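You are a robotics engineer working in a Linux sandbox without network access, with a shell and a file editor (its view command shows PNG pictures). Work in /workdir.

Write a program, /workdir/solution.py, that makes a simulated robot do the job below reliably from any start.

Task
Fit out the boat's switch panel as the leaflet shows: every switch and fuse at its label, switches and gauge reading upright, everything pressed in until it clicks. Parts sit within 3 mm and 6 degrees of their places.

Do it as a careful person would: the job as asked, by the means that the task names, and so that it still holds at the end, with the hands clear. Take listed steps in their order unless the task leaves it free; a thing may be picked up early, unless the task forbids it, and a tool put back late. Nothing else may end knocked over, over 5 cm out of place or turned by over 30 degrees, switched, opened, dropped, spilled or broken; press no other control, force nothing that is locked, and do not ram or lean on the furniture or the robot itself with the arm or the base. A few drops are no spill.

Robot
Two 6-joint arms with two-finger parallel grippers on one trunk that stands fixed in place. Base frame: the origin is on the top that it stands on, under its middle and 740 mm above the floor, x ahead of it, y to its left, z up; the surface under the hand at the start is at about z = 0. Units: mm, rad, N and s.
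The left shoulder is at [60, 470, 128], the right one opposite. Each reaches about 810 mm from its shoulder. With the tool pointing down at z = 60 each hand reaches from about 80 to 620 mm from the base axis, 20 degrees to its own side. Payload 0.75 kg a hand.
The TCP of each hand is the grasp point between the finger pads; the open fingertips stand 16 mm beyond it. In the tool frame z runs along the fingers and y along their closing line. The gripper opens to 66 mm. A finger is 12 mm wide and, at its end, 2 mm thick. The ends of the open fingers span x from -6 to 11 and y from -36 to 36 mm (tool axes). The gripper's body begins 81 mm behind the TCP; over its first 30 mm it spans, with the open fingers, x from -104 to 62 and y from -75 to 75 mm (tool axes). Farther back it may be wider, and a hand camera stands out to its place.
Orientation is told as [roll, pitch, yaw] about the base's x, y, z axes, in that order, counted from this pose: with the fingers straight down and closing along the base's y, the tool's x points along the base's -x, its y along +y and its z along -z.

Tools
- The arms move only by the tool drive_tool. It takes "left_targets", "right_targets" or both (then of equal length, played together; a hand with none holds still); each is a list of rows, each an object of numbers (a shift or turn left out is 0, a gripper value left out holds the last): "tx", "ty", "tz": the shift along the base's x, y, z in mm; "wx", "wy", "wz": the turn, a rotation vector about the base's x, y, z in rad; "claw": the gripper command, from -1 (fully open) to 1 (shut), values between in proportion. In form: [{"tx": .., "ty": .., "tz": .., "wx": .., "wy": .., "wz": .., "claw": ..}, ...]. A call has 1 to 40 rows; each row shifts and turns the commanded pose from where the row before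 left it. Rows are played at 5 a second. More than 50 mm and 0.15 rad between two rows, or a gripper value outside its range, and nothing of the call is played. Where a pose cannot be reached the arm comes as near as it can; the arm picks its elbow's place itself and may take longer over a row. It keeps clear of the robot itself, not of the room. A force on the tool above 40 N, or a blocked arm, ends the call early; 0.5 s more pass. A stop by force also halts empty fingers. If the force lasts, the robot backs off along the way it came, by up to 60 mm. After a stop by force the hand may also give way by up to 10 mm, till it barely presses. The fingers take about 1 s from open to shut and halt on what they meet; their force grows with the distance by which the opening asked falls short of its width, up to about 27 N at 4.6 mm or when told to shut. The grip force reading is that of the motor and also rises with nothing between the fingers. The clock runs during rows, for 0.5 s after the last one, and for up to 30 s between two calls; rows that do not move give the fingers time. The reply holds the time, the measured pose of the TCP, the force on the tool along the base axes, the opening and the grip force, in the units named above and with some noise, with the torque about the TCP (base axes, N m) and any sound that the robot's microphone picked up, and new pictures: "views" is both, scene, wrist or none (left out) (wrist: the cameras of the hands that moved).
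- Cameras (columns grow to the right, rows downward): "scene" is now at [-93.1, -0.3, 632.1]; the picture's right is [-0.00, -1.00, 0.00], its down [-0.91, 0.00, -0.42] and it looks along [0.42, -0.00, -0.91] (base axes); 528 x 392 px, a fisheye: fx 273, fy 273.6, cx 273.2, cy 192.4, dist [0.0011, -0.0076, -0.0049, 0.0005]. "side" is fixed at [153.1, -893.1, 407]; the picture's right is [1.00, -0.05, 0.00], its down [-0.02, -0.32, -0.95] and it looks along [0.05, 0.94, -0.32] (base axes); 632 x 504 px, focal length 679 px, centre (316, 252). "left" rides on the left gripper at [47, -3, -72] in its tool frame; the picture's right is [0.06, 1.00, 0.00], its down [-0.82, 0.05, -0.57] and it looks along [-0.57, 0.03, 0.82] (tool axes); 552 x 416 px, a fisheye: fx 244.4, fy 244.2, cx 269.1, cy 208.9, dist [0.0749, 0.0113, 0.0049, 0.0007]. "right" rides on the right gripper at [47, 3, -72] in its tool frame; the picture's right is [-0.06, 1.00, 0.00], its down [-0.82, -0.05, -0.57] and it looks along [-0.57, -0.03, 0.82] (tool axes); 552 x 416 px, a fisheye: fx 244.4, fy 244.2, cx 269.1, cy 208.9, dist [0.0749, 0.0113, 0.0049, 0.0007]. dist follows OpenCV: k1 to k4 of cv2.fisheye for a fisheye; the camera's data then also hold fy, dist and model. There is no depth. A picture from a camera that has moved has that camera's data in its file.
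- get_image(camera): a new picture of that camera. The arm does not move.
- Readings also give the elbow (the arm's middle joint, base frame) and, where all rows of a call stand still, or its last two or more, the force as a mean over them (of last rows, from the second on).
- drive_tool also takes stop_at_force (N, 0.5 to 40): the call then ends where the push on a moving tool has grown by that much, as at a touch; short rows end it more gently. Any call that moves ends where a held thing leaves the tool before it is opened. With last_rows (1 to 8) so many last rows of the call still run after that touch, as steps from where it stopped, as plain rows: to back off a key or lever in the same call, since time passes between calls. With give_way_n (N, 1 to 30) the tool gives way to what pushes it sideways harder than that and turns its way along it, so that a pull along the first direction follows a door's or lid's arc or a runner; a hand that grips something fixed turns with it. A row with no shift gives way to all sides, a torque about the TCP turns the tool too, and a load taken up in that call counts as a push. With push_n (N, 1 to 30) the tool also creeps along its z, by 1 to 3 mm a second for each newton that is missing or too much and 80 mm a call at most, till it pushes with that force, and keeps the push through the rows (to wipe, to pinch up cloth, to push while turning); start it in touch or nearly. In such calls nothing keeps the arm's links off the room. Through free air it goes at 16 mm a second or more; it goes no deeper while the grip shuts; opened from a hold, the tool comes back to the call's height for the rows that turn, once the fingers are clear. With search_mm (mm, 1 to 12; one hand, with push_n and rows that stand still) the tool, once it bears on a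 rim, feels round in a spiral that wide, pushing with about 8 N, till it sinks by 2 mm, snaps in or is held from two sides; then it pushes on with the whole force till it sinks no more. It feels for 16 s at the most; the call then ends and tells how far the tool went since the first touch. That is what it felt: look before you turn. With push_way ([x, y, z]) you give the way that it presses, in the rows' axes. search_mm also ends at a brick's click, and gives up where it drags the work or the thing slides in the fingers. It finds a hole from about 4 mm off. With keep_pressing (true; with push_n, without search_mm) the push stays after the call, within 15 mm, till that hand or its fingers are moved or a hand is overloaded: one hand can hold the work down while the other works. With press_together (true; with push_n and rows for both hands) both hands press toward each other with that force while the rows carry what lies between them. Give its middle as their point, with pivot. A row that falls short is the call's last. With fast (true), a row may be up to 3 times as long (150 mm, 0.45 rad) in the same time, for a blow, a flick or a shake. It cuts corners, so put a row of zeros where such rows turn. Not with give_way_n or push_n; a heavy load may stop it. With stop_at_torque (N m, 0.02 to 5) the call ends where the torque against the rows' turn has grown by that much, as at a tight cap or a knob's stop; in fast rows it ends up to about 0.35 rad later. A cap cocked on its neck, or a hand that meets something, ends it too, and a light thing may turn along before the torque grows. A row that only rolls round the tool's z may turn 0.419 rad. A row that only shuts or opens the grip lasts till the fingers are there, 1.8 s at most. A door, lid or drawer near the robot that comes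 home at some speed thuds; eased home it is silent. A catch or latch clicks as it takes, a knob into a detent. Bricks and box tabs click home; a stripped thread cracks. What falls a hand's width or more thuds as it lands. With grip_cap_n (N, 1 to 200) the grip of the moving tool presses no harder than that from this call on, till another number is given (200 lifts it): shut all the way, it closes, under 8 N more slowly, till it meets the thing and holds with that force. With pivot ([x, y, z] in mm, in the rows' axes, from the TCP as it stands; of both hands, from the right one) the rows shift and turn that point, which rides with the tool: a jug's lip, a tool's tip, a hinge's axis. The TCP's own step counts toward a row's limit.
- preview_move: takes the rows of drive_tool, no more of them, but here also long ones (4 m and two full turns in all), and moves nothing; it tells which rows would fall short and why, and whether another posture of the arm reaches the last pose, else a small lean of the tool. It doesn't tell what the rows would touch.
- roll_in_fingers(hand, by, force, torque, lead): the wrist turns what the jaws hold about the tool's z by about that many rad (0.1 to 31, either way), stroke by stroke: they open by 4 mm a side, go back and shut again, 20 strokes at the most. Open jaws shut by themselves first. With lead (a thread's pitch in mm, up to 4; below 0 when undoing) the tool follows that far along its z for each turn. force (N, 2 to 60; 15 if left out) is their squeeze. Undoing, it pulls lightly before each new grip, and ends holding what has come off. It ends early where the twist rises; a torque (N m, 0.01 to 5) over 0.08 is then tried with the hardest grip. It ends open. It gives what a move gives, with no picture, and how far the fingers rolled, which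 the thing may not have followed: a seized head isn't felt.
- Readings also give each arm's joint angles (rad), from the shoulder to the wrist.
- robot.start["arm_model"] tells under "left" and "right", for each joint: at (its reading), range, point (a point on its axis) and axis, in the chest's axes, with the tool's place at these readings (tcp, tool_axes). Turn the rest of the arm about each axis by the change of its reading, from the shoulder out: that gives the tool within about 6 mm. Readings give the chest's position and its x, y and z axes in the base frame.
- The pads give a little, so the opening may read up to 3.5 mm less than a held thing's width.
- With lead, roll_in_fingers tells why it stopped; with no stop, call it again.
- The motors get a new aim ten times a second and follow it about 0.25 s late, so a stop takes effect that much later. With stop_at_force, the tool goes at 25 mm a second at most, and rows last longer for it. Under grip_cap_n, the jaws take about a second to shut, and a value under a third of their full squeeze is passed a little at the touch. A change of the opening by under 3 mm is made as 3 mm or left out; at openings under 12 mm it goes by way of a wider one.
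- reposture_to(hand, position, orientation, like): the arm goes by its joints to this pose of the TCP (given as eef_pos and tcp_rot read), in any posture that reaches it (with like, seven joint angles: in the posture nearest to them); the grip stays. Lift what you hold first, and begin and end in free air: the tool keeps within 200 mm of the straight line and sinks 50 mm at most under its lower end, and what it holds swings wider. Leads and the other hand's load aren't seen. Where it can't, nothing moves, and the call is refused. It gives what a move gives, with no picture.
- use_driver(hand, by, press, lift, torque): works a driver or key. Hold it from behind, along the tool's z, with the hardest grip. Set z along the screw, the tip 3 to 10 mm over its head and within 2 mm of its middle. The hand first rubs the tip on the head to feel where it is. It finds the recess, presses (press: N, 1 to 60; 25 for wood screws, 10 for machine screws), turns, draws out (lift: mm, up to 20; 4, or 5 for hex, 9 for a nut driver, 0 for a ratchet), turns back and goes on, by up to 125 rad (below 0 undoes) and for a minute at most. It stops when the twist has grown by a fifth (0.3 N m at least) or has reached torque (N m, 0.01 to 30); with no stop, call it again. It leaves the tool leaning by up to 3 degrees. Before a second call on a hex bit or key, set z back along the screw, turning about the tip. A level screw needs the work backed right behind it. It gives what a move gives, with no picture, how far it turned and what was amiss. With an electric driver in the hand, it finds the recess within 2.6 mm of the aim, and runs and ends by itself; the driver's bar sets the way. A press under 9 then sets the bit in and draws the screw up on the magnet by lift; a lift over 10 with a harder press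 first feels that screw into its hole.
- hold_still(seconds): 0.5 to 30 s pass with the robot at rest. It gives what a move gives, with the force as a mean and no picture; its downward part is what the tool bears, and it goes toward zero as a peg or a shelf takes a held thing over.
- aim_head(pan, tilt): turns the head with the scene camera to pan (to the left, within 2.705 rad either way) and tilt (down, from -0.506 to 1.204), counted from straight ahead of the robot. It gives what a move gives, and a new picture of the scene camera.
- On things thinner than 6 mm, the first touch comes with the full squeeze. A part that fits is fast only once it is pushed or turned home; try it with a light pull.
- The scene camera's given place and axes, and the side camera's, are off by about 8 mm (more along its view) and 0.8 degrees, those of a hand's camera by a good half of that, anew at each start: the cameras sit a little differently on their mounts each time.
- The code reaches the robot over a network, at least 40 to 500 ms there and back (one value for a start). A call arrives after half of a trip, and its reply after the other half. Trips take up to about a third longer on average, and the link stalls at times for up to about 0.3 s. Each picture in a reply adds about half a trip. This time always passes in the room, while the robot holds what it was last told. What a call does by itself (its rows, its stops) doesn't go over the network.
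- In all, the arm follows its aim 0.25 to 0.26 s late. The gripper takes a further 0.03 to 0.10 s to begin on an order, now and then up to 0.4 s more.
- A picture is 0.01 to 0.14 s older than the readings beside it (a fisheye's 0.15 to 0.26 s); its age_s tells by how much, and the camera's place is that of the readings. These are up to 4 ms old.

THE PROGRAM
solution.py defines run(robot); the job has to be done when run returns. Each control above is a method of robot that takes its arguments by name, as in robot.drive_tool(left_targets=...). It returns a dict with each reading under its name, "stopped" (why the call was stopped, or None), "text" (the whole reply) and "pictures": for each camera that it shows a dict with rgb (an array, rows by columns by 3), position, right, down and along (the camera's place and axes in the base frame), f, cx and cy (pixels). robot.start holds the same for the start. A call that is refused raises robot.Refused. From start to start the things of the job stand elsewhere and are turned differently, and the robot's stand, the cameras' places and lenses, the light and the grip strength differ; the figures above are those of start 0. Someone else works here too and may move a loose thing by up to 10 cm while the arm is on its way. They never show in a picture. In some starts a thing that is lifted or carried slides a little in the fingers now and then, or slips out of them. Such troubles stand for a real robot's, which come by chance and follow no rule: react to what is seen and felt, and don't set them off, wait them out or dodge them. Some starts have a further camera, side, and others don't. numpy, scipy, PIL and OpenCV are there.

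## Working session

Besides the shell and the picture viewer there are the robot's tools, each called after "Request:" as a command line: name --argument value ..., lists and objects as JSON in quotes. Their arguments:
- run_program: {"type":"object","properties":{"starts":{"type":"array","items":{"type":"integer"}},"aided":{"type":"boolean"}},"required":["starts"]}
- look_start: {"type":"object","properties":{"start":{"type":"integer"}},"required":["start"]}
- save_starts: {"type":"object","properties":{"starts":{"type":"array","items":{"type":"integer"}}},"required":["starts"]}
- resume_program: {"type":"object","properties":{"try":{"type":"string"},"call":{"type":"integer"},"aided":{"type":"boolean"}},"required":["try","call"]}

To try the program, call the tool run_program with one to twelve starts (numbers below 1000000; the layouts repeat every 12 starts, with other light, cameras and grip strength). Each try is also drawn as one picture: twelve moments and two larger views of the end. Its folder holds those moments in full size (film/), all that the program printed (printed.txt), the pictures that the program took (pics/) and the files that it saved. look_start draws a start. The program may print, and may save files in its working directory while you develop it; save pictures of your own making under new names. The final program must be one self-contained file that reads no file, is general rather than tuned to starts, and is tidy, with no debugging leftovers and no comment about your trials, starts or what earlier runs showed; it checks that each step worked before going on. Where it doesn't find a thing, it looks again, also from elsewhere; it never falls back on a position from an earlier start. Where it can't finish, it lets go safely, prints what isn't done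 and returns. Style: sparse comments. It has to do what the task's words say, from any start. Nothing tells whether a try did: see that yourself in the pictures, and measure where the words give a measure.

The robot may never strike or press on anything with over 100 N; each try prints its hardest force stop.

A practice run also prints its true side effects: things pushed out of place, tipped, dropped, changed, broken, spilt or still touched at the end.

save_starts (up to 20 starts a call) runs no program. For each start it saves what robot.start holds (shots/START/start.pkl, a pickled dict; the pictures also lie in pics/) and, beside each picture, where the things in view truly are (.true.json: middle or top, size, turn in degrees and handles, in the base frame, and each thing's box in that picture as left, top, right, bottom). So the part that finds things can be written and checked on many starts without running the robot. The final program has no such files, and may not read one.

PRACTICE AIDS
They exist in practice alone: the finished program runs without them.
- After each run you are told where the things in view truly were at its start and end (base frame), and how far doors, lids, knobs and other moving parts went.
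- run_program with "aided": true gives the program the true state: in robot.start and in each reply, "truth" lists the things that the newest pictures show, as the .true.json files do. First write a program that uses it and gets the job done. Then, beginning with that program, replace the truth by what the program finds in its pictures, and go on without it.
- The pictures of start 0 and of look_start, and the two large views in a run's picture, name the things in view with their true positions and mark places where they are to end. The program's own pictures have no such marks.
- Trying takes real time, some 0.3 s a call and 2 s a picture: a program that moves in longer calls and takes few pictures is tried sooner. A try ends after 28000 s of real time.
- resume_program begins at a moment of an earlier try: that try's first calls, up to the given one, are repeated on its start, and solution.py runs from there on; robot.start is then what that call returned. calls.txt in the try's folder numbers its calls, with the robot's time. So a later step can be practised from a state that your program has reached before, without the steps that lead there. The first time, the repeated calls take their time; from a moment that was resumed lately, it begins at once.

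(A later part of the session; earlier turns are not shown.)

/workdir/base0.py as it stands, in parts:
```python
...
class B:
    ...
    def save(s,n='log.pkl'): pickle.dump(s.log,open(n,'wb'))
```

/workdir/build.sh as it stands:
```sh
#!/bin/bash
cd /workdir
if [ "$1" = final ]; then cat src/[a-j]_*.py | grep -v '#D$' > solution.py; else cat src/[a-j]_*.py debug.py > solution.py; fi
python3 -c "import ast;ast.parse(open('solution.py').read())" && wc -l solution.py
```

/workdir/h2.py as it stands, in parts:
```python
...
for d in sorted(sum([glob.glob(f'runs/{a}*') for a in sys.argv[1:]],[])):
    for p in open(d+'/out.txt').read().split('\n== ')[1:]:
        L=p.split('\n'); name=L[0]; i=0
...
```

```bash
cd /workdir && cat src/i_eyes.py src/f_parts.py
```

```text
# ---------------------------------------------------------------- keeping track of the room

FOUND = 0.42  # the least rating of a thing that is really there


class Eyes:
    def __init__(self, robot, room, arms):
        self.robot, self.room, self.arms = robot, room, arms
        self.calibration, self.gains, self.last_seen = None, {}, None

    def view(self, arm, picture, with_load=True):
        riders = [arm.fingers()]
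        if arm.part and with_load:
            riders.append((arm.part.solids, inverse(arm.mount) @ arm.hold))
        view = View(self.room, picture, arm.camera, riders, self.gains.get(arm, 1.0))
        self.gains[arm] = view.gain
        return view

    def overview(self, pan=0.0, tilt=1.2):
        """A view from the head, whose place the panel tells better than its mount does."""
        reply = self.robot.aim_head(pan=pan, tilt=tilt)
        picture = Picture(reply["pictures"]["scene"])
        keep("scene", None, None, reply, "scene", self.room)  #D
        if self.room.panel is None:
            return picture
        guess = inverse(picture.pose) @ self.room.panel
        into = adjoint(inverse(guess))
        start = match_panel(picture, picture.pose, self.room.panel, 36, np.arange(-3, 3.1), 1.5)[1]
        fit = Fit(picture, PANEL, guess, into @ spread(8, 8, 16, 0.012, 0.012, 0.012) @ into.T,
                  self.room.scene(picture.pose)[1:], start=inverse(picture.pose) @ start)
        log("overview", fit.quality)  #D
        return View(self.room, picture, self.room.panel @ inverse(fit.pose) if fit.quality > 0.4 else picture.pose)

    def find_panel(self):
        for pan, tilt in ((0, 1.2), (0, 0.9), (0.6, 1.0), (-0.6, 1.0)):
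            score, pose = find_panel(self.overview(pan, tilt))
            log("find panel", score)  #D
            if score > 0.55:
                self.room.panel, self.calibration = pose, Calibration(self.arms, pose)
                return
        raise Trouble("the panel is not to be seen")

    def find_leaflet(self):
        self.room.leaflet = None
        score, pose = find_leaflet(self.overview())
        log("leaflet", score, pose[:2, 3])  #D
        self.room.leaflet = pose if score > 0.35 else None

    def fit_mount(self, arm, picture):
        """The camera's place on the hand, from the fingers that it sees."""
        guess, into = inverse(MOUNTS[arm.hand]), adjoint(MOUNTS[arm.hand])
        covariance = into @ spread(3.5, 3.5, 6, 0.006, 0.006, 0.006) @ into.T
        fits = [Fit(picture, finger_model(arm.opening), guess, covariance, up=-guess[:3, 2], reaches=(20, 10, 5, 3),
                    start=shift(x, y) @ guess) for x, y in ((0, 0), (6, 0), (-6, 0), (0, 6), (0, -6))]
        arm.mount = inverse(max(fits, key=lambda fit: fit.support).pose)

    def fit_panel(self, arm, picture):
        """Refines the calibration. Returns the panel's pose as it is seen from here, or None."""
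        view, doubt = self.view(arm, picture), self.calibration.doubt(arm)
        guess, covariance, reaches = self.room.panel, 4 * doubt + spread(0.5, 0.5, 0.5, 0.003, 0.003, 0.003), (6, 3)
        if np.trace(doubt[:3, :3]) > 9:
            guess = match_panel(picture, arm.camera, guess, 40, np.arange(-9, 9.1, 1.5), 2.0, view.riders)[1]
            covariance, reaches = spread(8, 8, 8, 0.05, 0.05, 0.03), (14, 8, 4, 3)
        fit = Fit(picture, PANEL, inverse(arm.camera) @ guess, covariance, view.scene()[1:], None, TABLE, reaches)
        log("panel q %.2f sup %d" % (fit.quality, fit.support), vector_of(inverse(self.room.panel) @ arm.camera @ fit.pose) * DEG)  #D
        keep("panel", arm, arm.part, arm.reply, arm.hand, self.room)  #D
        if fit.quality < 0.55 or fit.support < 70:
            return None
        self.calibration.add(arm, fit)
        before, self.room.panel = self.room.panel, self.calibration.panel
        for part in self.room.parts:
            if part.seated:
                part.pose = self.room.panel @ inverse(before) @ part.pose
        return arm.camera @ fit.pose

    def place(self, thing, pose):
        """Notes a thing's new pose; the stand and the fuses in it move as one."""
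        stand, slotted = self.room.stand, self.room.slotted
        group = [each for each in self.room.loose() if each is stand or isinstance(each, Fuse) and slotted(each.pose)]
        if thing in group and (thing is stand or slotted(pose)):
            pose = pose @ turn(z=PI * (pose[:3, 0] @ thing.pose[:3, 0] < 0))
            move = pose @ inverse(thing.pose) if thing is stand else shift(*(pose - thing.pose)[:2, 3])
            for each in group:
                each.pose = move @ each.pose
        thing.pose = pose

    def search(self, view, things, toppled=True):
        """Looks for things all over a view; the best match claims its place first."""
        for attempt in range(2):
            found = sorted(((*view.find(thing, toppled), thing) for thing in things), key=lambda each: -each[0])
            if found:  #D
                log("search", *["%s %.2f" % (t.name, q) for q, _, t in found])  #D
            things = []
            for score, pose, thing in found:
                if score > FOUND and view.rate(thing, pose) > FOUND:
                    self.place(thing, view.upright(thing, pose)[1] if view.riders else pose)
                elif score > FOUND:
                    things.append(thing)

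    def survey(self, pan=0.0, tilt=1.2):
        """Brings the places of the loose things up to date by the head's camera."""
        view, stand = self.overview(pan, tilt), self.room.stand
        score, pose = view.find(stand)
        log("stand", score)  #D
        if score > 0.3 and (stand.pose is None or np.linalg.norm(pose[:3, 3] - stand.pose[:3, 3]) > 8):
            self.place(stand, pose)
        large = [part for part in self.room.parts if not part.seated and not isinstance(part, Fuse)]
        for part in large:
            if part.pose is not None and view.shows(part, part.pose) and view.track(part, part.pose)[0] < FOUND:
                part.pose = None
        self.search(view, [part for part in large if part.pose is None])

    def refresh(self, view, part, thorough=False):
        """Measures a part anew from close by. Returns whether it was found."""
        score, pose = view.track(part, part.pose)
        if score < 0.55:  # where its colours deceive, its edges may still show it unmoved
            fit = view.fit(part, part.pose)
            score, pose = (0.55, view.camera @ fit.pose) if fit.quality > 0.6 else (score, pose)
        slotted = isinstance(part, Fuse) and self.room.slotted(part.pose)
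        if not slotted and (score < 0.55 or thorough and (part.failures or not part.upright)):
            score, pose = best_of([(score, pose), view.find(part)])
        if thorough or score < 0.55:  #D
            log("pre" if thorough else "neighbour " + part.name, score, pose is not None and vector_of(inverse(part.pose) @ pose) * DEG)  #D
        found = pose is not None and score > FOUND - 0.12 * (np.linalg.norm(between(part.pose, pose)[:3]) < 6)
        if found:
            fallen = isinstance(part, Fuse) and abs(pose[2, 2]) < 0.5
            clear, turned = view.blades(pose) if fallen else view.upright(part, pose)
            self.place(part, turned if clear > 0.3 else pose)
            if thorough and clear:  #D
                log("marks", clear, np.degrees(yaw_of(inverse(pose) @ turned)))  #D
        return found

    def refresh_around(self, view, point, without=None):
        for part in self.room.parts:
            if part is not without and part.pose is not None and not part.seated:
                if np.linalg.norm(apply(part.pose, part.centre) - point) < 95 and view.shows(part, part.pose):
                    self.refresh(view, part)

    def inspect(self, arm, picture, part):
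        """Measures a part and its neighbours from close by; forgets its place if it is not there."""
        view, middle = self.view(arm, picture), apply(part.pose, part.centre)
        found = self.refresh(view, part, thorough=True)
        keep("pre", arm, part, arm.reply, arm.hand, self.room)  #D
        if not found:
            part.pose, self.last_seen = None, middle
            part.refuted.append(middle)
            raise Trouble(f"the {part.name} is not where it was")
        part.looks = Looks(view, part, inverse(view.camera) @ part.pose)
        self.refresh_around(view, apply(part.pose, part.centre), part)
        self.search(view, [other for other in self.room.parts if other.pose is None and not isinstance(other, Fuse)])

    def fit_held(self, arm, picture, just_taken=False):
        """Measures how a part sits in the fingers: as it was taken, slid down, or shifted in some other way."""
        part, view, to_camera = arm.part, self.view(arm, picture, with_load=False), inverse(arm.mount)
        down = -arm.pose[2, :3] * (1, 0, 1)

        def likeness(seen):
            return part.looks.likeness(picture, seen)

        depth = max([0] if just_taken else [0, *np.arange(1, 9, 0.25)],
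                    key=lambda s: likeness(to_camera @ shift(*s * down) @ arm.settled) - 0.12 * (s > 0))
        hold = arm.settled = shift(*depth * down) @ arm.settled
        into = adjoint(inverse(hold) @ shift(*PAD))

        def fit(sigmas, reaches, x=0, z=0, pitch=0):
            start = to_camera @ shift(*PAD) @ shift(x, 0, z) @ turn(y=pitch) @ shift(*-PAD) @ hold
            return Fit(picture, part.solids, to_camera @ hold, into @ spread(*sigmas) @ into.T, view.scene(part),
                       view.up, TABLE, reaches, start)

        def merit(each):
            return np.log(each.support + 2) + 2.5 * likeness(each.pose)

        def show(tag, each):  #D
            log("  hold", tag, "q %.2f like %.2f merit %.2f" % (each.quality, likeness(each.pose), merit(each)), np.linalg.solve(into, vector_of(inverse(to_camera @ hold) @ each.pose)) * DEG)  #D
#D
        best = firm = fit((1, 0.3, 0.4, 0.01, 0.02, 0.015 if part.round else 0.006), (8, 4, 3))
        show("SLID %.1f" % depth if depth else "firm", firm)  #D
        if firm.quality < 0.5 or likeness(firm.pose) < 0.5:
            starts = itertools.product((0, 5, -5), (0, 5), (0, 0.25, -0.25, 0.5, -0.5))
            loose = max((fit((3, 0.5, 3, 0.02, 0.2, 0.03), (12, 6, 3), *start) for start in starts), key=merit)
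            best = loose if merit(loose) > merit(firm) + 0.5 else firm
            show("loose" if best is firm else "LOOSE", loose)  #D
        clear, turned = view.upright(part, arm.camera @ best.pose)
        arm.hold = inverse(arm.pose) @ turned if clear > 0.3 else arm.mount @ best.pose
        keep("held", arm, arm.part, arm.reply, arm.hand, self.room)  #D
        if just_taken or best is not firm or np.linalg.norm(between(hold, arm.hold)[3:]) > 1:
            arm.settled, part.looks = arm.hold, Looks(view, part, to_camera @ arm.hold)

    def fit_seated(self, arm, picture, part):
        """Measures a part that should be in its seat. It is fitted when it has clicked and is seen in its place."""
        part.seated = True
        panel = self.fit_panel(arm, picture)
        view, panel = self.view(arm, picture), self.room.panel if panel is None else panel
        height, tilt, starts = (0.5, 0.01, [0]) if arm.clicked else (2, 0.05, [0, 3, 6])
        into = adjoint(shift(z=-part.depth))
        covariance = into @ spread(0.6, 0.6, height, tilt, tilt, 1e-4 if part.round else 0.04) @ into.T
        seat = panel @ min(part.seats(), key=lambda each: np.linalg.norm(between(panel @ each, part.pose)[3:]))
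        guess, others = inverse(arm.camera) @ seat, view.scene(part)
        fit = max((Fit(picture, part.solids, guess, covariance, others, view.up, TABLE, start=guess @ shift(z=z))
                   for z in starts), key=lambda each: each.support)
        clear, pose = view.upright(part, arm.camera @ fit.pose)
        offset = vector_of(inverse(seat) @ (pose if clear > 0.3 else arm.camera @ fit.pose))
        there = view.rate(part, pose) > 0.25 or fit.quality > 0.45
        log("  sits q %.2f rate %.2f marks %.2f" % (fit.quality, view.rate(part, pose), clear), offset * DEG)  #D
        part.pose = self.room.panel @ inverse(panel) @ seat @ pose_of(offset) if there else None
        part.seated = arm.clicked and there and np.linalg.norm(offset[:3]) < 3 and np.linalg.norm(offset[3:]) < 0.09
        keep("sits", arm, part, arm.reply, arm.hand, self.room)  #D
        log("  seated", part.seated, arm.clicked)  #D
        if not there:
            self.last_seen = seat[:3, 3]
            raise Trouble(f"the {part.name} is not in its seat")


# ---------------------------------------------------------------- the parts and the room around them

PAD = np.array([3.5, 0, 13])  # where the fingers grip, in the tool's frame
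Grip = namedtuple("Grip", "pose width angle slant by_head by_corner", defaults=[False])


class Thing:
    """Something loose. Its frame lies under its middle, z up and y toward the top of its writing."""

    round = marked = seated = False
    tilts = (turn(),)  # in which it can rest

    def __init__(self, name, colour, solids):
        self.name, self.colour, self.solids, self.pose = name, colour, solids, None
        self.corners = np.vstack([solid.corners for solid in solids])
        self.size = np.ptp(self.corners, axis=0)
        self.centre = np.array([0, 0, self.size[2] / 2])
        self.radius = np.linalg.norm(self.corners - self.centre, axis=1).max()
        self.refuted = []  # places where a close look did not find it
        self.rests = [shift(*-apply(tilt, self.centre)[:2], -apply(tilt, self.corners)[:, 2].min()) @ tilt
                      for tilt in self.tilts]

    @property
    def upright(self):
        return self.pose[2, 2] > 0.9

    def seats(self):
        """The poses on the panel that count as its place."""
        return []

    def block(self):
        return self.pose @ shift(*self.centre), self.size / 2, self.size[0] / 2 * self.round


class Part(Thing):
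    head = body = ()  # widths across y and x, and the height that the fingertips go to
    depth = 0.0  # above its seat where it starts to enter
    lean = 0.0  # on entering
    span = 0.0  # between the fingertips that press on its top

    def __init__(self, name, colour, solids, seat):
        super().__init__(name, colour, solids)
        self.seat, self.grips, self.looks = shift(*seat), [], None
        self.plan, self.failures = None, []  # the last plan for it, and those that went wrong
        for (*widths, tip), way, most in ((self.head, 1, 12), (self.body, -1, 18)):
            for k, slant in itertools.product(range(0, 24, 1 if self.round else 6), np.arange(-most, most + 1) / 10):
                height = tip + way * (5.3 * abs(np.sin(slant)) + 3 * np.cos(slant))
                pad = turn(z=k * PI / 12) @ shift(z=height) @ turn(y=PI * (way < 0) - slant)
                self.grips.append(Grip(pad @ DOWN @ shift(*-PAD), widths[k % 12 > 0], k * PI / 12, slant, way > 0))

    def seats(self):
        return [self.seat @ turn(z=k * PI / 12) for k in range(24 if self.round and not self.marked else 1)]


class Switch(Part):
    head, body = (39, 22.2, 26.5), (35.6, 20, 14)
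    depth, span, marked = 21.5, 13, True
    tilts = turn(), turn(y=1.48), turn(x=1.38), turn(y=PI)


class Fuse(Part):
    head, body, depth = (5.2, 19.2, 12), (5.2, 19.2, 15), 7.0
    tilts = turn(), turn(x=PI / 2), turn(y=PI / 2), turn(y=PI)

    def __init__(self, *args):
        super().__init__(*args)
        # One that lies flat is taken by its ends, with the corners of the fingertips.
        for angle, side, slant in itertools.product((PI / 2, -PI / 2), (1, -1), (0.6, 0.7, 0.8, 0.9, 1.2, 1.5)):
            pad = shift(0.6 * side, 0, 15.5) @ turn(y=-side * slant) @ shift(-5.4 * side, 0, 3)
            self.grips.append(Grip(turn(z=angle) @ pad @ DOWN @ shift(*-PAD), 19.2, angle, side * slant, True, True))

    def seats(self):
        return [self.seat, self.seat @ turn(z=PI)]


class Gauge(Part):
    head, body = (35.5, 35.5, 27), (28.1, 28.1, 15)
    depth, lean, span, round, marked = 24.0, 0.1, 26, True, True
    tilts = turn(), turn(y=1.41), turn(y=PI)


class Outlet(Part):
    head, body = (35.9, 35.9, 32), (28.3, 28.3, 15)
    depth, lean, span, round = 30.0, 0.1, 26, True
    tilts = turn(), turn(y=1.445), turn(y=PI)


class Cap(Part):
    head, body = (13.3, 13.3, 13), (19.3, 19.3, 6)
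    depth, lean, round = 7.8, 0.1, True
    tilts = turn(), turn(y=0.97), turn(y=2.17), turn(y=PI)


def leaflet_steps():
    """The parts with their seats on the panel, step by step."""
    return [[Switch(f"{name} switch", rgb, switch_model(rgb), (x, 10, -20))
             for (name, rgb), x in zip(SWITCHES.items(), COLUMNS)],
            [Fuse(f"{name} fuse", rgb, fuse_model(rgb), (x, -32, 1)) for (name, rgb), x in zip(FUSES.items(), COLUMNS)],
            [Gauge("gauge", DIAL, gauge_model(), (107, 29, -24))],
            [Outlet("outlet", SOCKET, outlet_model(), (107, -29, -30))],
            [Cap("dust cap", RUBBER, cap_model(RUBBER), (107, -29, 0.8))]]


def hand_points(opening):
    """Points on the gripper's skin, in the tool's frame."""
    points = []
    for t, side in itertools.product((0, 0.05, 0.1, 0.16, 0.23, 0.3, 0.4, 0.5, 0.65, 0.8, 1), (1, -1)):
        xs, z = np.linspace(-1.6 - 27 * t, 9.1 + 16 * t, 5), 16 - 72 * t
        points += [(x, side * (opening / 2 + 1.5 + 35 * t), z) for x in xs]
        points += [(x, side * (opening / 2 + 7 * t), z) for x in xs[::4]]
    for xs, ys, zs in (((-36, 36, 4), (-79, 79, 9), (-78, -112)), ((40, 66, 2), (-16, 16, 3), (-66, -95)),
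                       ((-108, -50, 4), (-30, 30, 3), (-81, -160)), ((-35, 35, 2), (-35, 35, 2), (-160, -230))):
        points += itertools.product(np.linspace(*xs), np.linspace(*ys), zs)
    return np.array(points)


def corner_distance(a, b):
    return np.hypot(np.maximum(a, 0), np.maximum(b, 0)) + np.minimum(np.maximum(a, b), 0)


class Room:
    """Where everything is, as far as it has been seen."""

    def __init__(self, shoulders):
        self.steps, self.shoulders = leaflet_steps(), np.array(shoulders)
        self.parts = [part for step in self.steps for part in step]
        self.stand = Thing("fuse stand", WOOD, [box(180, 50, 0, 14, WOOD)])
        self.panel = self.leaflet = None

    def loose(self, without=None):
        return [thing for thing in (self.stand, *self.parts) if thing.pose is not None and thing is not without]

    def floor(self, point, without=None, margin=0):
        """The height of what a thing would lie on there; infinite where the robot stands."""
        if np.hypot(*point[:2]) < 50 or np.linalg.norm(self.shoulders[:, :2] - point[:2], axis=1).min() < 115:
            return np.inf
        stand = self.stand.pose if self.stand is not without else None
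        for pose, half, z in ((self.panel, (146, 60), PLATE_Z), (stand, (90, 25), 14)):
            if pose is not None and np.all(np.abs(apply(inverse(pose), point)[:2]) - half < margin):
                return z
        return 0

    def slotted(self, pose):
        """Whether a fuse in this pose stands in the stand."""
        return pose[2, 2] > 0.9 and abs(pose[2, 3] - 7) < 4

    def in_seat(self, part, pose):
        """Whether a part in this pose stands in its seat, if not yet all the way down."""
        limits = 2, 2, 7, 0.15, 0.15, 0.15 if part.round and not part.marked else 0.08
        return any(np.all(np.abs(vector_of(inverse(self.panel @ seat) @ pose)) < limits) for seat in part.seats())

    def blocks(self, without=None):
        """Obstacles as pose, half size and corner radius."""
        blocks = [(shift(z=-50), (2000, 2000, 50), 0),
                  (np.eye(4), (52, 52, 100), 52), (turn(y=-0.26), (40, 40, 700), 40),
                  (self.panel @ shift(z=-24), (148.5, 60, 24), 0), (self.panel @ shift(z=-45), (160, 64, 3), 0),
                  (self.panel @ shift(-29, -32, 5), (98, 6.6, 5), 0)]
        blocks += [(shift(x, y), (r, r, z), r) for x, y, _ in self.shoulders for r, z in ((86, 210), (110, 22))]
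        if self.leaflet is not None:
            blocks.append((self.leaflet @ LEANING @ shift(0, 148, -60), (220, 160, 70), 0))
        return blocks + [thing.block() for thing in self.loose(without)]

    def gaps(self, poses, points, without=None, limit=16):
        """For each pose and obstacle, how near the points come to it."""
        poses, blocks = np.asarray(poses), self.blocks(without)
        cloud = points @ poses[:, :3, :3].transpose(0, 2, 1) + poses[:, None, :3, 3]
        low, high, gaps = cloud.min(0), cloud.max(0), np.full((len(poses), len(blocks)), float(limit))
        for k, (pose, half, corner) in enumerate(blocks):
            extent = np.abs(pose[:3, :3]) @ half + limit
            near = np.all((low < pose[:3, 3] + extent) & (high > pose[:3, 3] - extent), 1)
            if near.any():
                out = np.abs((cloud[:, near] - pose[:3, 3]) @ pose[:3, :3]) - half + (corner, corner, 0)
                side = corner_distance(out[..., 0], out[..., 1]) - corner
                gaps[:, k] = np.minimum(corner_distance(side, out[..., 2]).min(1), limit)
        return gaps

    def scene(self, camera, without=None):
        """What a camera should see, the panel first."""
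        known = [(PANEL, self.panel), (LEAFLET, self.leaflet), (POLE, turn())]
        known += [(ARM_FOOT, shift(x, y)) for x, y, _ in self.shoulders]
        known += [(thing.solids, thing.pose) for thing in self.loose(without)]
        return [(solids, inverse(camera) @ pose) for solids, pose in known if pose is not None]
```

```bash
cd /workdir && ls runs/041_start419 runs/041_start419/pics | head -20; ls runs/041_start419/pics | wc -l; ls runs/041_start419/pics | awk -F_ '$1>500 && $1<620' | grep png | tr '\n' ' '; grep -n -i 'left the tool\|stopped' runs/041_start419/calls.txt | head; sed -n 515,560p runs/041_start419/calls.txt | tr '\n' ';'; cat debug.py; cat inj.sh; cat inject.py
```

```text
runs/041_start419:
calls.txt
film
film.png
pics
printed.txt
solution.py

runs/041_start419/pics:
000_left.json
000_left.png
000_right.json
000_right.png
000_scene.json
000_scene.png
000_side.json
000_side.png
005_left.json
005_left.png
007_right.json
440
502_right.png 509_right.png 533_right.png 538_right.png 544_right.png 552_right.png 560_scene.png 563_right.png 566_right.png 569_right.png 572_right.png 576_left.png 580_right.png 585_left.png 588_left.png 592_right.png 596_left.png 600_right.png 605_left.png 609_right.png 612_right.png 616_left.png 515 813.7 s drive_tool;516 815.2 s preview_move;517 815.2 s preview_move;518 820.6 s drive_tool;519 821.6 s preview_move;520 821.7 s preview_move;521 825.4 s drive_tool;522 826.6 s preview_move;523 826.6 s preview_move;524 830.0 s drive_tool;525 831.0 s preview_move;526 839.0 s drive_tool;527 839.1 s preview_move;528 843.9 s drive_tool;529 844.9 s preview_move;530 849.2 s drive_tool;531 849.3 s preview_move;532 852.7 s drive_tool;533 854.0 s preview_move;534 857.4 s drive_tool;535 857.5 s preview_move;536 860.9 s drive_tool;537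 862.5 s preview_move;538 862.6 s preview_move;539 866.7 s drive_tool;540 867.8 s preview_move;541 873.2 s drive_tool;542 873.3 s preview_move;543 878.0 s drive_tool;544 879.1 s preview_move;545 884.0 s drive_tool;546 884.1 s preview_move;547 888.9 s drive_tool;548 890.1 s preview_move;549 895.0 s drive_tool;550 895.1 s preview_move;551 899.9 s drive_tool;552 900.7 s preview_move;553 905.5 s drive_tool;554 905.5 s preview_move;555 910.3 s drive_tool;556 910.9 s preview_move;557 915.6 s drive_tool;558 915.7 s preview_move;559 921.1 s drive_tool;560 921.8 s preview_move;import pickle,sys,time,traceback
np.set_printoptions(precision=1,suppress=True,linewidth=200)
DEG=np.array([1,1,1,57.3,57.3,57.3]); KEPT=[]; TRACE=[]; import re,collections; ODD=collections.defaultdict(list)
def log(*a): print(*[('%.2f'%x if isinstance(x,float) else ' '.join(str(x).split())) for x in a],flush=True)
def keep(tag,a,part,reply,cam,room):
    if tag in('held','pre','sits') and reply.get('truth'):
        X=a.pose@a.hold if tag=='held' else part.pose
        for t in reply['truth']:
            if X is not None and t['name'].replace('rocker ','').endswith(part.name): log('   TRUE',tag,(t['centre']-apply(X,part.centre))@(a.pose[:3,:3] if tag=='held' else np.eye(3)),'tilt',t['tilt'],round(np.degrees(tilt_of(X))),'yaw',round(wrap(t['yaw']-np.degrees(yaw_of(X)),180)))
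    if cam in reply['pictures']: KEPT.append(dict(tag=tag,cam=cam,time=reply['time'],pic=reply['pictures'][cam],truth=reply.get('truth'),part=part and part.name,tool=a and a.pose,mount=a and a.mount,opening=a and a.opening,hold=a.hold if a and a.part else None,panel=room.panel,stand=room.stand.pose,leaflet=room.leaflet,poses={p.name:p.pose for p in room.parts}))
_note=Arm.note
def note(self,reply):
    _note(self,reply)
    st=[f.name for f in traceback.extract_stack(limit=7)[:-2]]
    TRACE.append(dict(time=reply['time'],hand=self.hand,by=st,aim=self.links.joints(self.aim) if hasattr(self,'aim') else None,q=self.angles,lags=self.lags.copy(),force=self.force,opening=self.opening,pose=self.pose,stopped=reply.get('stopped')))
    if reply.get('heard'): log('   ***',reply['heard'],reply['time'])
    for l in reply.get('text','').split('\n'):
        if len(TRACE)>4 and not reply.get('truth'): ODD[re.sub('[-0-9.]+','#',l)[:300]].append(round(reply['time']))
    if reply.get('stopped'): log('   STOP',reply['stopped'],reply['time'])
Arm.note=note
_run=run
def run(robot):
    t0=time.process_time()
    with open('out.txt','w') as sys.stdout:
        try: _run(robot)
        except Exception: traceback.print_exc(file=sys.stdout); sys.__stdout__.write('CRASH\n')
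        finally: pickle.dump(KEPT,open('log.pkl','wb')); pickle.dump(TRACE,open('trace.pkl','wb')); [print('ODD',len(v),v[:8],k) for k,v in ODD.items() if len(v)<50]; print('cpu',round(time.process_time()-t0))
    sys.stdout=sys.__stdout__
#!/bin/bash
cd /workdir; ./build.sh >/dev/null; sed "s/__DROPS__/$1/; s/__ONLY__/$2/" inject.py >> solution.py; python3 -c "import ast;ast.parse(open('solution.py').read())"
# practice only: lets parts fall, to try the recovery
DROPS=dict(__DROPS__); ONLY=__ONLY__
_follow=Arm.follow
def follow(self,poses,free=True,**o):
    p=self.part
    if p and p.name in DROPS and len(poses)>8 and traceback.extract_stack(limit=3)[-2].name=='travel':
        n=int(DROPS.pop(p.name)*(len(poses)-1))+1
        _follow(self,poses[:n]); log('DROP at',(self.pose@self.hold)[:3,3]); self.drive(opening=min(66,self.opening+12),rest=4); self.drive(opening=0,rest=6)
        poses=poses[n:] or poses[-1:]
    return _follow(self,poses,free,**o)
Arm.follow=follow
def _run(robot):
    job=Job(robot); job.prepare()
    for part in job.room.parts:
        if not ONLY or any(w in part.name for w in ONLY):
            try: job.fit(part)
            except Trouble as t: print('GAVE UP',t)
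    job.finish(); print('Not fitted:',[p.name for p in job.room.parts if not p.seated])
```

```bash
cd /workdir && cat src/g_plan.py; sed -n '/def gauge_model/,/^def cap_model/p' src/c_models.py; grep -n '^DARK\|^DIAL\|^SOCKET\|^TABLE\|^WOOD\|^RUBBER\|DARK *,' src/*.py | head
```

```text
# ---------------------------------------------------------------- choosing grips and ways

Plan = namedtuple("Plan", "arm grip opening goal to_seat")


def raised(pose, height):
    return shift(z=max(0, height - pose[2, 3])) @ pose


def sweep(arm, start, goal):
    """Poses from start to goal with the joints turning evenly, never below the straight line."""
    first, last = arm.links.joints(start), arm.links.joints(goal)
    n = 2 + int(max(np.linalg.norm(goal[:3, 3] - start[:3, 3]) / 26, np.abs(last - first).max() / 0.1))
    return [raised(arm.links.tool(first + (last - first) * s), start[2, 3] + (goal[2, 3] - start[2, 3]) * s)
            for s in np.linspace(0, 1, n + 1)[1:]]


def route(room, arm, goal, opening):
    """A way up, across and down that clears everything, as low as may be; None if there is none."""
    start, points = arm.pose, hand_points(max(opening, arm.opening))
    if arm.part:
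        points = np.vstack([points, apply(arm.hold, arm.part.corners[::3])])
    for detour, height in itertools.product((False, True), (0, 70, 85, 100, 115, 130, 150, 180, 220)):
        stops = [raised(start, height), *[arm.home] * detour, raised(goal, height)]
        across = [stops[0]] + [pose for a, b in zip(stops, stops[1:]) for pose in sweep(arm, a, b)]
        short = np.linalg.norm(goal[:2, 3] - start[:2, 3]) < 12 and np.abs(between(start, goal)[3:]).max() < 0.2
        gaps = room.gaps(across, points, arm.part, 60).min(0)
        clear = gaps.min() > 3 if short else gaps.min() > 14 and gaps[0] > 50
        if clear and min(map(arm.links.slack, across[1:])) > min(0, arm.links.slack(start) - 0.01):
            way = line(start, across[0], 15) + across + across[-1:] + line(across[-1], goal, 15)
            if arm.allows(way):
                return way
    return None


def strain(arm, pose):
    """How ill a pose suits an arm, which also has to come at it from above."""
    cost = 0
    for each in (pose, shift(z=65) @ pose):
        q, slack = arm.links.joints(each), arm.links.slack(each)
        if slack < 0.07:
            return np.inf
        cost += 1.5 * max(0, 0.85 - q[2] + arm.links.crank) + 2 * max(0, 0.3 - slack)
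    return cost


def crowding(room, part, poses, opening):
    """How tight it is around the fingers in each pose."""
    points = hand_points(opening)
    gaps = np.minimum(room.gaps(poses, points, part), room.gaps(shift(z=30) @ poses, points, part))
    return np.where(gaps.min(1) < 1.2, np.inf, 2.5 * np.exp(-np.maximum(gaps, 0) / 2).sum(1))


def ratings(room, arms, part, pose, grips, spare):
    """For each arm and grip, the cost of holding a part that lies in a pose."""
    tools = pose @ np.array([grip.pose for grip in grips])
    widths, costs = np.array([grip.width for grip in grips]), np.full(len(grips), np.inf)
    steep = (tools[:, 2, 2] < -np.cos(0.98)) & (np.abs(tools[:, 2, 1]) < 0.3)
    for width in set(widths[steep]):
        chosen = steep & (widths == width)
        costs[chosen] = crowding(room, part, tools[chosen], width + spare) + 8 * np.abs(tools[chosen, 2, 1])
    return costs + [[strain(arm, tool) if cost < np.inf else 0 for cost, tool in zip(costs, tools)] for arm in arms]


def free_spots(room, part):
    """Clear places on the table, the best first."""
    spots = np.array([shift(x, y, 20) for x in range(60, 441, 20) for y in range(-300, 301, 20)])
    gaps = room.gaps(spots, np.zeros((1, 3)), part, 90)[:, 1:].min(1)
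    side = np.sign(apply(room.panel, part.seat[:3, 3])[1] + 1e-9)
    reach = np.linalg.norm(spots[:, :2, 3] - (60, 470 * side), axis=1)
    costs = -gaps + 0.25 * np.abs(reach - 360) + 0.05 * np.linalg.norm(spots[:, :2, 3] - part.pose[:2, 3], axis=1)
    chosen = []
    for k in np.argsort(costs):
        if gaps[k] > 45 and all(np.linalg.norm(spots[k, :2, 3] - other) > 70 for other in chosen):
            chosen.append(spots[k, :2, 3])
    return chosen[:5]


def goals_for(room, part):
    """Sets of poses to take a part to: its seat, failing that the table, where it can be taken anew."""
    if isinstance(part, Fuse) or part.upright:
        yield [room.panel @ seat for seat in part.seats()], True
    standing = [] if isinstance(part, Fuse) else [part.rests[:1]]
    lying = [] if part.upright else [[rest for rest in part.rests if abs(rest[2, 2]) < 0.9]]
    for rests, (x, y) in itertools.product(standing + lying, free_spots(room, part)):
        yield [flat(x, y, yaw_of(room.panel) + k * PI / 6) @ rest for k in range(12) for rest in rests], False


def onward(room, arms, part, goal):
    """What a goal costs by the turn to it and, if the part is to lie there, by standing it up afterwards."""
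    if goal[2, 2] > 0.9:
        return 0.4 * np.linalg.norm(between(part.pose, goal)[3:]) * (not part.round)
    grips = [grip for grip in part.grips if grip.by_head and 0.55 < abs(grip.slant) < 0.85]
    return 2 * ratings(room, arms, part, goal, grips, 14).min()


def shunning(part, arm, grip):
    """A grip costs more the more often it has gone wrong."""
    failed = [plan.grip for plan in part.failures if plan.arm is arm]
    return max(0, sum(np.trace(each.pose[:3, :3].T @ grip.pose[:3, :3]) > 2.94 for each in failed) - 1)


def plan_for(room, arms, part):
    """The cheapest way to take a part on toward its seat."""
    spares = (14, 8, 5)
    taking = np.array([ratings(room, arms, part, part.pose, part.grips, each) + 0.08 * (14 - each) for each in spares])
    usable = np.flatnonzero(np.isfinite(taking).any((0, 1)))
    usable = [k for k in usable if not (part.upright and part.grips[k].by_corner)]
    for goals, to_seat in goals_for(room, part):
        limit = 0.95 if isinstance(part, Fuse) else 0.55
        picked = [k for k in usable if not to_seat or part.grips[k].by_head and abs(part.grips[k].slant) < limit]
        if not picked:
            continue
        grips = [part.grips[k] for k in picked]
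        early = shift(z=4 * (to_seat and not part.upright))  # a fuse held by its corners is let go half way in
        costs = np.array([ratings(room, arms, part, early @ goal, grips, 8) + onward(room, arms, part, goal)
                          for goal in goals])
        costs += taking.min(0)[:, picked] + [1.2 * abs(grip.slant) + (grip.width != part.head[0]) for grip in grips]
        costs += [[shunning(part, arm, grip) for grip in grips] for arm in arms]
        refused = set()
        for g, a, k in zip(*np.unravel_index(np.argsort(costs, None), costs.shape)):
            arm, grip = arms[a], grips[k]
            if costs[g, a, k] == np.inf or len(refused) > 40:
                break
            for key, tool in (((a, k), part.pose @ grip.pose), ((a, k, g), goals[g] @ grip.pose)):
                if key in refused or not arm.reaches(tool):
                    refused.add(key)
                    break
            else:
                return Plan(arm, grip, grip.width + spares[taking[:, a, picked[k]].argmin()], goals[g], to_seat)
    return None


def touch_for(room, arms, part):
    """An arm, the point of its fingertips and its pose, to press on the top of a part."""
    grips = [grip for grip in part.grips if grip.by_head and abs(grip.slant) < 0.55 and grip.width == part.head[0]]
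    costs = ratings(room, arms, part, part.pose, grips, 0) + [3 * abs(grip.slant) for grip in grips]
    for a, k in zip(*np.unravel_index(np.argsort(costs, None)[:30], costs.shape)):
        tip = np.array([3.8 + np.clip(53 * grips[k].slant, -5.3, 5.3), 0, 16])
        touch = part.pose @ shift(z=part.size[2]) @ frame(grips[k].pose[:3, :3]) @ shift(*-tip)
        if costs[a, k] < np.inf and arms[a].reaches(touch, 40):
            return arms[a], tip, touch
    raise Trouble(f"the {part.name} cannot be pressed")


def viewpoints(room, arms, point, height=105):
    """Arms and tool poses that show a point to the hand's camera, the easiest first, each from another side."""
    choices = []
    for arm, yaw, pitch in itertools.product(arms, np.arange(0, 2 * PI, PI / 6), (0, -0.25, 0.25)):
        pose = flat(*point[:2], yaw, point[2] + height) @ shift(-15 - 200 * pitch) @ turn(y=-pitch) @ DOWN
        if room.gaps([pose], hand_points(66)).min() > 15:
            roll = abs(arm.links.joints(pose)[5] - arm.angles[5])
            choices.append((strain(arm, shift(z=-45) @ pose) + 2 * abs(pitch) + 0.1 * roll, yaw, arm, pose))
    used = []
    for cost, yaw, arm, pose in sorted(choices, key=lambda each: each[0]):
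        if cost < np.inf and all(abs(wrap(yaw - other)) > 1.2 for other in used) and arm.reaches(pose, 10):
            used.append(yaw)
            yield arm, pose
def gauge_model():
    return [disc(28.1, 0, 24, DARK), disc(35.7, 24, 33.9, (125, 128, 135), side=(160, 155, 145), weight=0),
            disc(30.1, 33.9, 34, DIAL, n=48)]


def dial_model():
    """The gauge's face with its hub, needle, ticks and word."""
    marks = [disc(3, 34, 34.1, (50, 50, 50), (0, -1.6)), box(13.6, 3, 34, 34.1, (135, 135, 135), (0, -8.2))]
    for k in range(9):
        inner = 0 if k == 8 else 10.3 if k % 2 else 9
        place = flat(0, -1.6, np.radians(30 + 15 * k))
        bar = (apply(place, oblong(12.8 - inner, 0.8, z, (6.4 + inner / 2, 0))) for z in (34, 34.1))
        marks.append(Solid(*bar, (150, 75, 70) if k > 5 else (70, 70, 70)))
    return gauge_model() + marks


def outlet_model():
    return [disc(28.3, 0, 30, SOCKET), disc(35.9, 30, 38.7, SOCKET, holes=[disc(21.8, 10, 38.7, (22, 22, 22))])]


def cap_model(colour):
src/c_models.py:4:TABLE = (160, 152, 132)
src/c_models.py:6:DARK = (46, 46, 46)
src/c_models.py:7:WOOD = (144, 117, 84)
src/c_models.py:14:DIAL, SOCKET, RUBBER = (218, 219, 216), (55, 55, 56), (126, 40, 36)
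src/c_models.py:61:    return [box(20, 35.6, 0, 22.3, DARK), box(23.9, 43.9, 22.3, 24, DARK, corner=1),
```

```bash
cd /workdir && python3 - <<'E'
from PIL import Image,ImageDraw
import glob
fs=sorted(glob.glob('runs/041_start419/pics/*.png'),key=lambda f:int(f.split('/')[-1].split('_')[0]))
fs=[f for f in fs if 500<int(f.split('/')[-1].split('_')[0])<590][:12]
im=Image.new('RGB',(4*460,3*346))
for i,f in enumerate(fs):
    a=Image.open(f).resize((460,346)); ImageDraw.Draw(a).text((5,5),f.split('/')[-1],fill='yellow'); im.paste(a,(i%4*460,i//4*346))
im.save('v/a.png')
E
sed -n 470,514p runs/041_start419/calls.txt | tr '\n' ';'; cat runs/041_start419/pics/563_right.json | head -40 | tr '\n' ' '
```

```text
470 742.4 s drive_tool;471 743.8 s drive_tool;472 745.2 s drive_tool;473 746.5 s drive_tool;474 747.9 s drive_tool;475 749.3 s drive_tool;476 750.7 s drive_tool;477 752.0 s drive_tool;478 753.4 s drive_tool;479 754.8 s drive_tool;480 756.2 s drive_tool;481 757.9 s drive_tool;482 759.1 s drive_tool;483 760.3 s drive_tool;484 761.2 s drive_tool;485 763.0 s drive_tool;486 765.2 s drive_tool;487 765.8 s preview_move;488 765.9 s preview_move;489 765.9 s preview_move;490 770.9 s drive_tool;491 771.9 s drive_tool;492 772.7 s preview_move;493 772.8 s preview_move;494 772.8 s preview_move;495 779.6 s drive_tool;496 780.6 s drive_tool;497 782.9 s drive_tool;498 784.3 s drive_tool;499 785.7 s drive_tool;500 787.0 s drive_tool;501 788.4 s drive_tool;502 789.8 s drive_tool;503 791.2 s drive_tool;504 793.4 s drive_tool;505 796.2 s drive_tool;506 796.3 s preview_move;507 800.0 s drive_tool;508 801.0 s drive_tool;509 801.0 s preview_move;510 805.0 s drive_tool;511 805.8 s reposture_to;512 806.9 s aim_head;513 808.7 s preview_move;514 809.0 s preview_move;{"position": [157.8, -250.7,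 175.2], "right": [-0.827, 0.5622, -0.0063], "down": [0.4423, 0.6574, 0.6101], "along": [0.3471, 0.5017, -0.7924], "f": 244.4, "cx": 269.1, "cy": 208.9, "fy": 244.2, "dist": [0.0749, 0.0113, 0.0049, 0.0007], "model": "fisheye", "age_s": 0.221}
```

View /workdir/v/a.png

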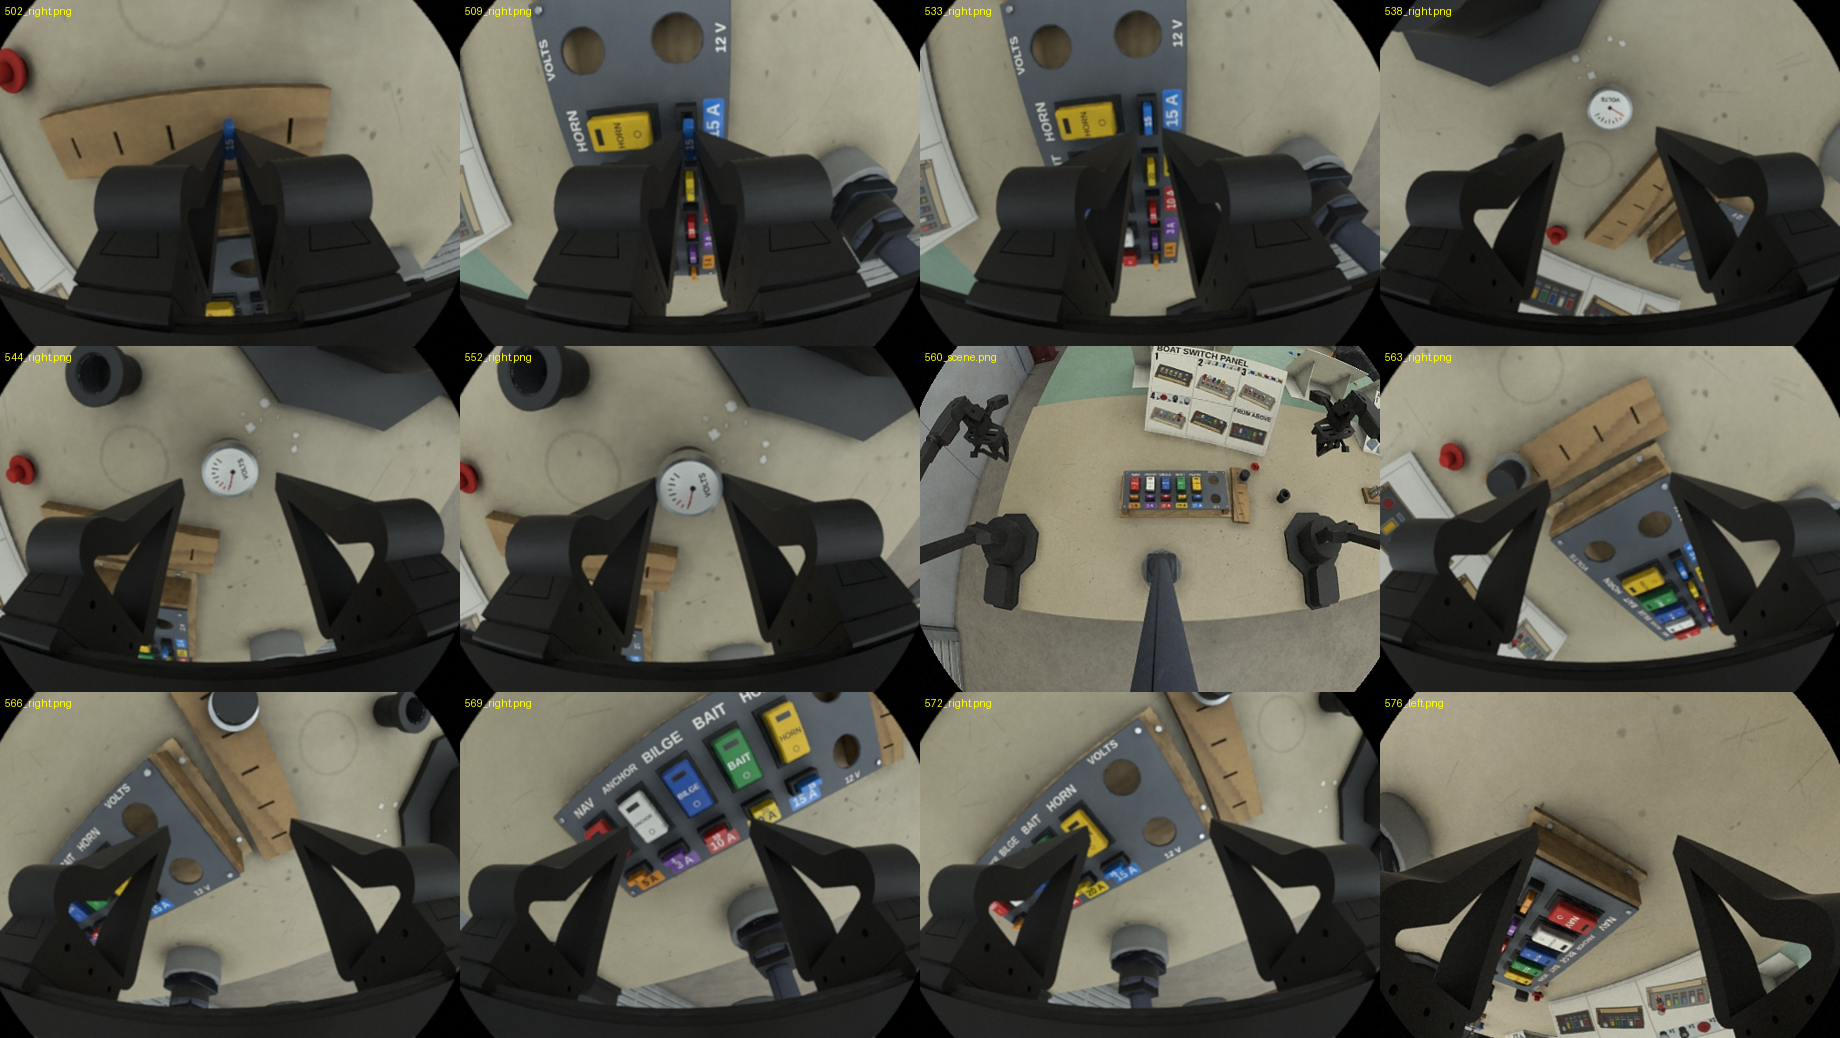

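```bash
cd /workdir && for f in runs/*/out.txt; do awk -v f=$f '/^==/{p=$0} /SLID|LOOSE|left the tool/{print f,p,$0}' $f; done | sed 's/runs\///; s/\/out.txt//' | cut -c1-150 | grep -v '^03[0-5]_xx' | awk '{print}' | grep -c . ; for f in runs/*/out.txt; do grep -q DROP $f || awk -v f=$f '/^==/{p=$0} /SLID|LOOSE|left the tool/{print f,p,$0}' $f; done | sed 's/runs\///; s/\/out.txt//' | cut -c1-130 | head -70
```

```text
34
027_start15 == red fuse STOP stopped in row 4 (right hand): the held thing left the tool; the commanded pose is now the measured o
029_start14 == purple fuse hold SLID q 0.85 like 0.00 merit 3.03 [-1.1 0.3 3.5 -0. -0.5 0.3]
029_start14 == dust cap hold SLID q 0.85 like 0.00 merit 3.80 [-0.7 0. 2.2 -0.1 -0.6 -0. ]
029_start19 == yellow switch hold SLID q 0.71 like 0.88 merit 5.56 [-0.9 -0.1 2.1 -0.1 0. -0.1]
029_start19 == dust cap hold SLID q 0.87 like 0.00 merit 3.77 [-0.5 -0. 2.2 -0. -1. -0.1]
029_start22 == dust cap hold SLID q 0.90 like 0.00 merit 3.92 [0.4 0.1 2.5 0. 0.1 0. ]
030_start14 == white switch hold SLID 4.2 q 0.80 like 0.92 merit 6.57 [ 0. -0.1 0.2 0.1 0.5 0. ]
030_start19 == red fuse hold LOOSE q 0.74 like 0.62 merit 4.82 [-2.6 0.3 0.2 0.4 -0.2 -0.7]
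031_start100 == yellow switch hold SLID 2.8 q 0.63 like 0.38 merit 4.92 [-0.9 0. 0.1 0. 1.2 -0. ]
031_start103 == orange fuse hold LOOSE q 0.54 like 0.51 merit 3.93 [ 0.1 -0.2 -0.7 0.2 -3.9 -0.5]
031_start104 == yellow switch hold SLID 3.2 q 0.76 like 0.71 merit 6.08 [-0.5 0. 0.1 -0.3 0.4 0.1]
031_start107 == orange fuse hold LOOSE q 0.58 like 0.33 merit 3.75 [-0.1 -0.3 -0.5 -0.1 -3.9 -0.2]
031_start108 == orange fuse hold LOOSE q 0.57 like 0.47 merit 3.99 [-0.2 0.1 -0.3 -0.1 -2.7 0.2]
032_start100 == green switch hold SLID 2.8 q 0.75 like 0.86 merit 6.09 [ 0. 0. 0.3 0.1 0.1 -0. ]
032_start100 == yellow switch hold LOOSE q 0.52 like 0.91 merit 6.21 [-0.2 -0. 0.5 0. -0.2 0.4]
032_start116 == blue switch hold SLID 3.8 q 0.77 like 0.86 merit 6.37 [-0.2 -0.1 0.1 0.3 0.4 -0.2]
032_start117 == dust cap hold LOOSE q 0.88 like 0.56 merit 5.29 [-0.9 0. 3. -0.4 -3.5 -0.1]
040_start332 == outlet STOP stopped in row 6 (right hand): the held thing left the tool; the commanded pose is now the measured on
040_start332 == dust cap ODD 1 [946] stopped in row # (right hand): the held thing left the tool; the commanded pose is now the me
```

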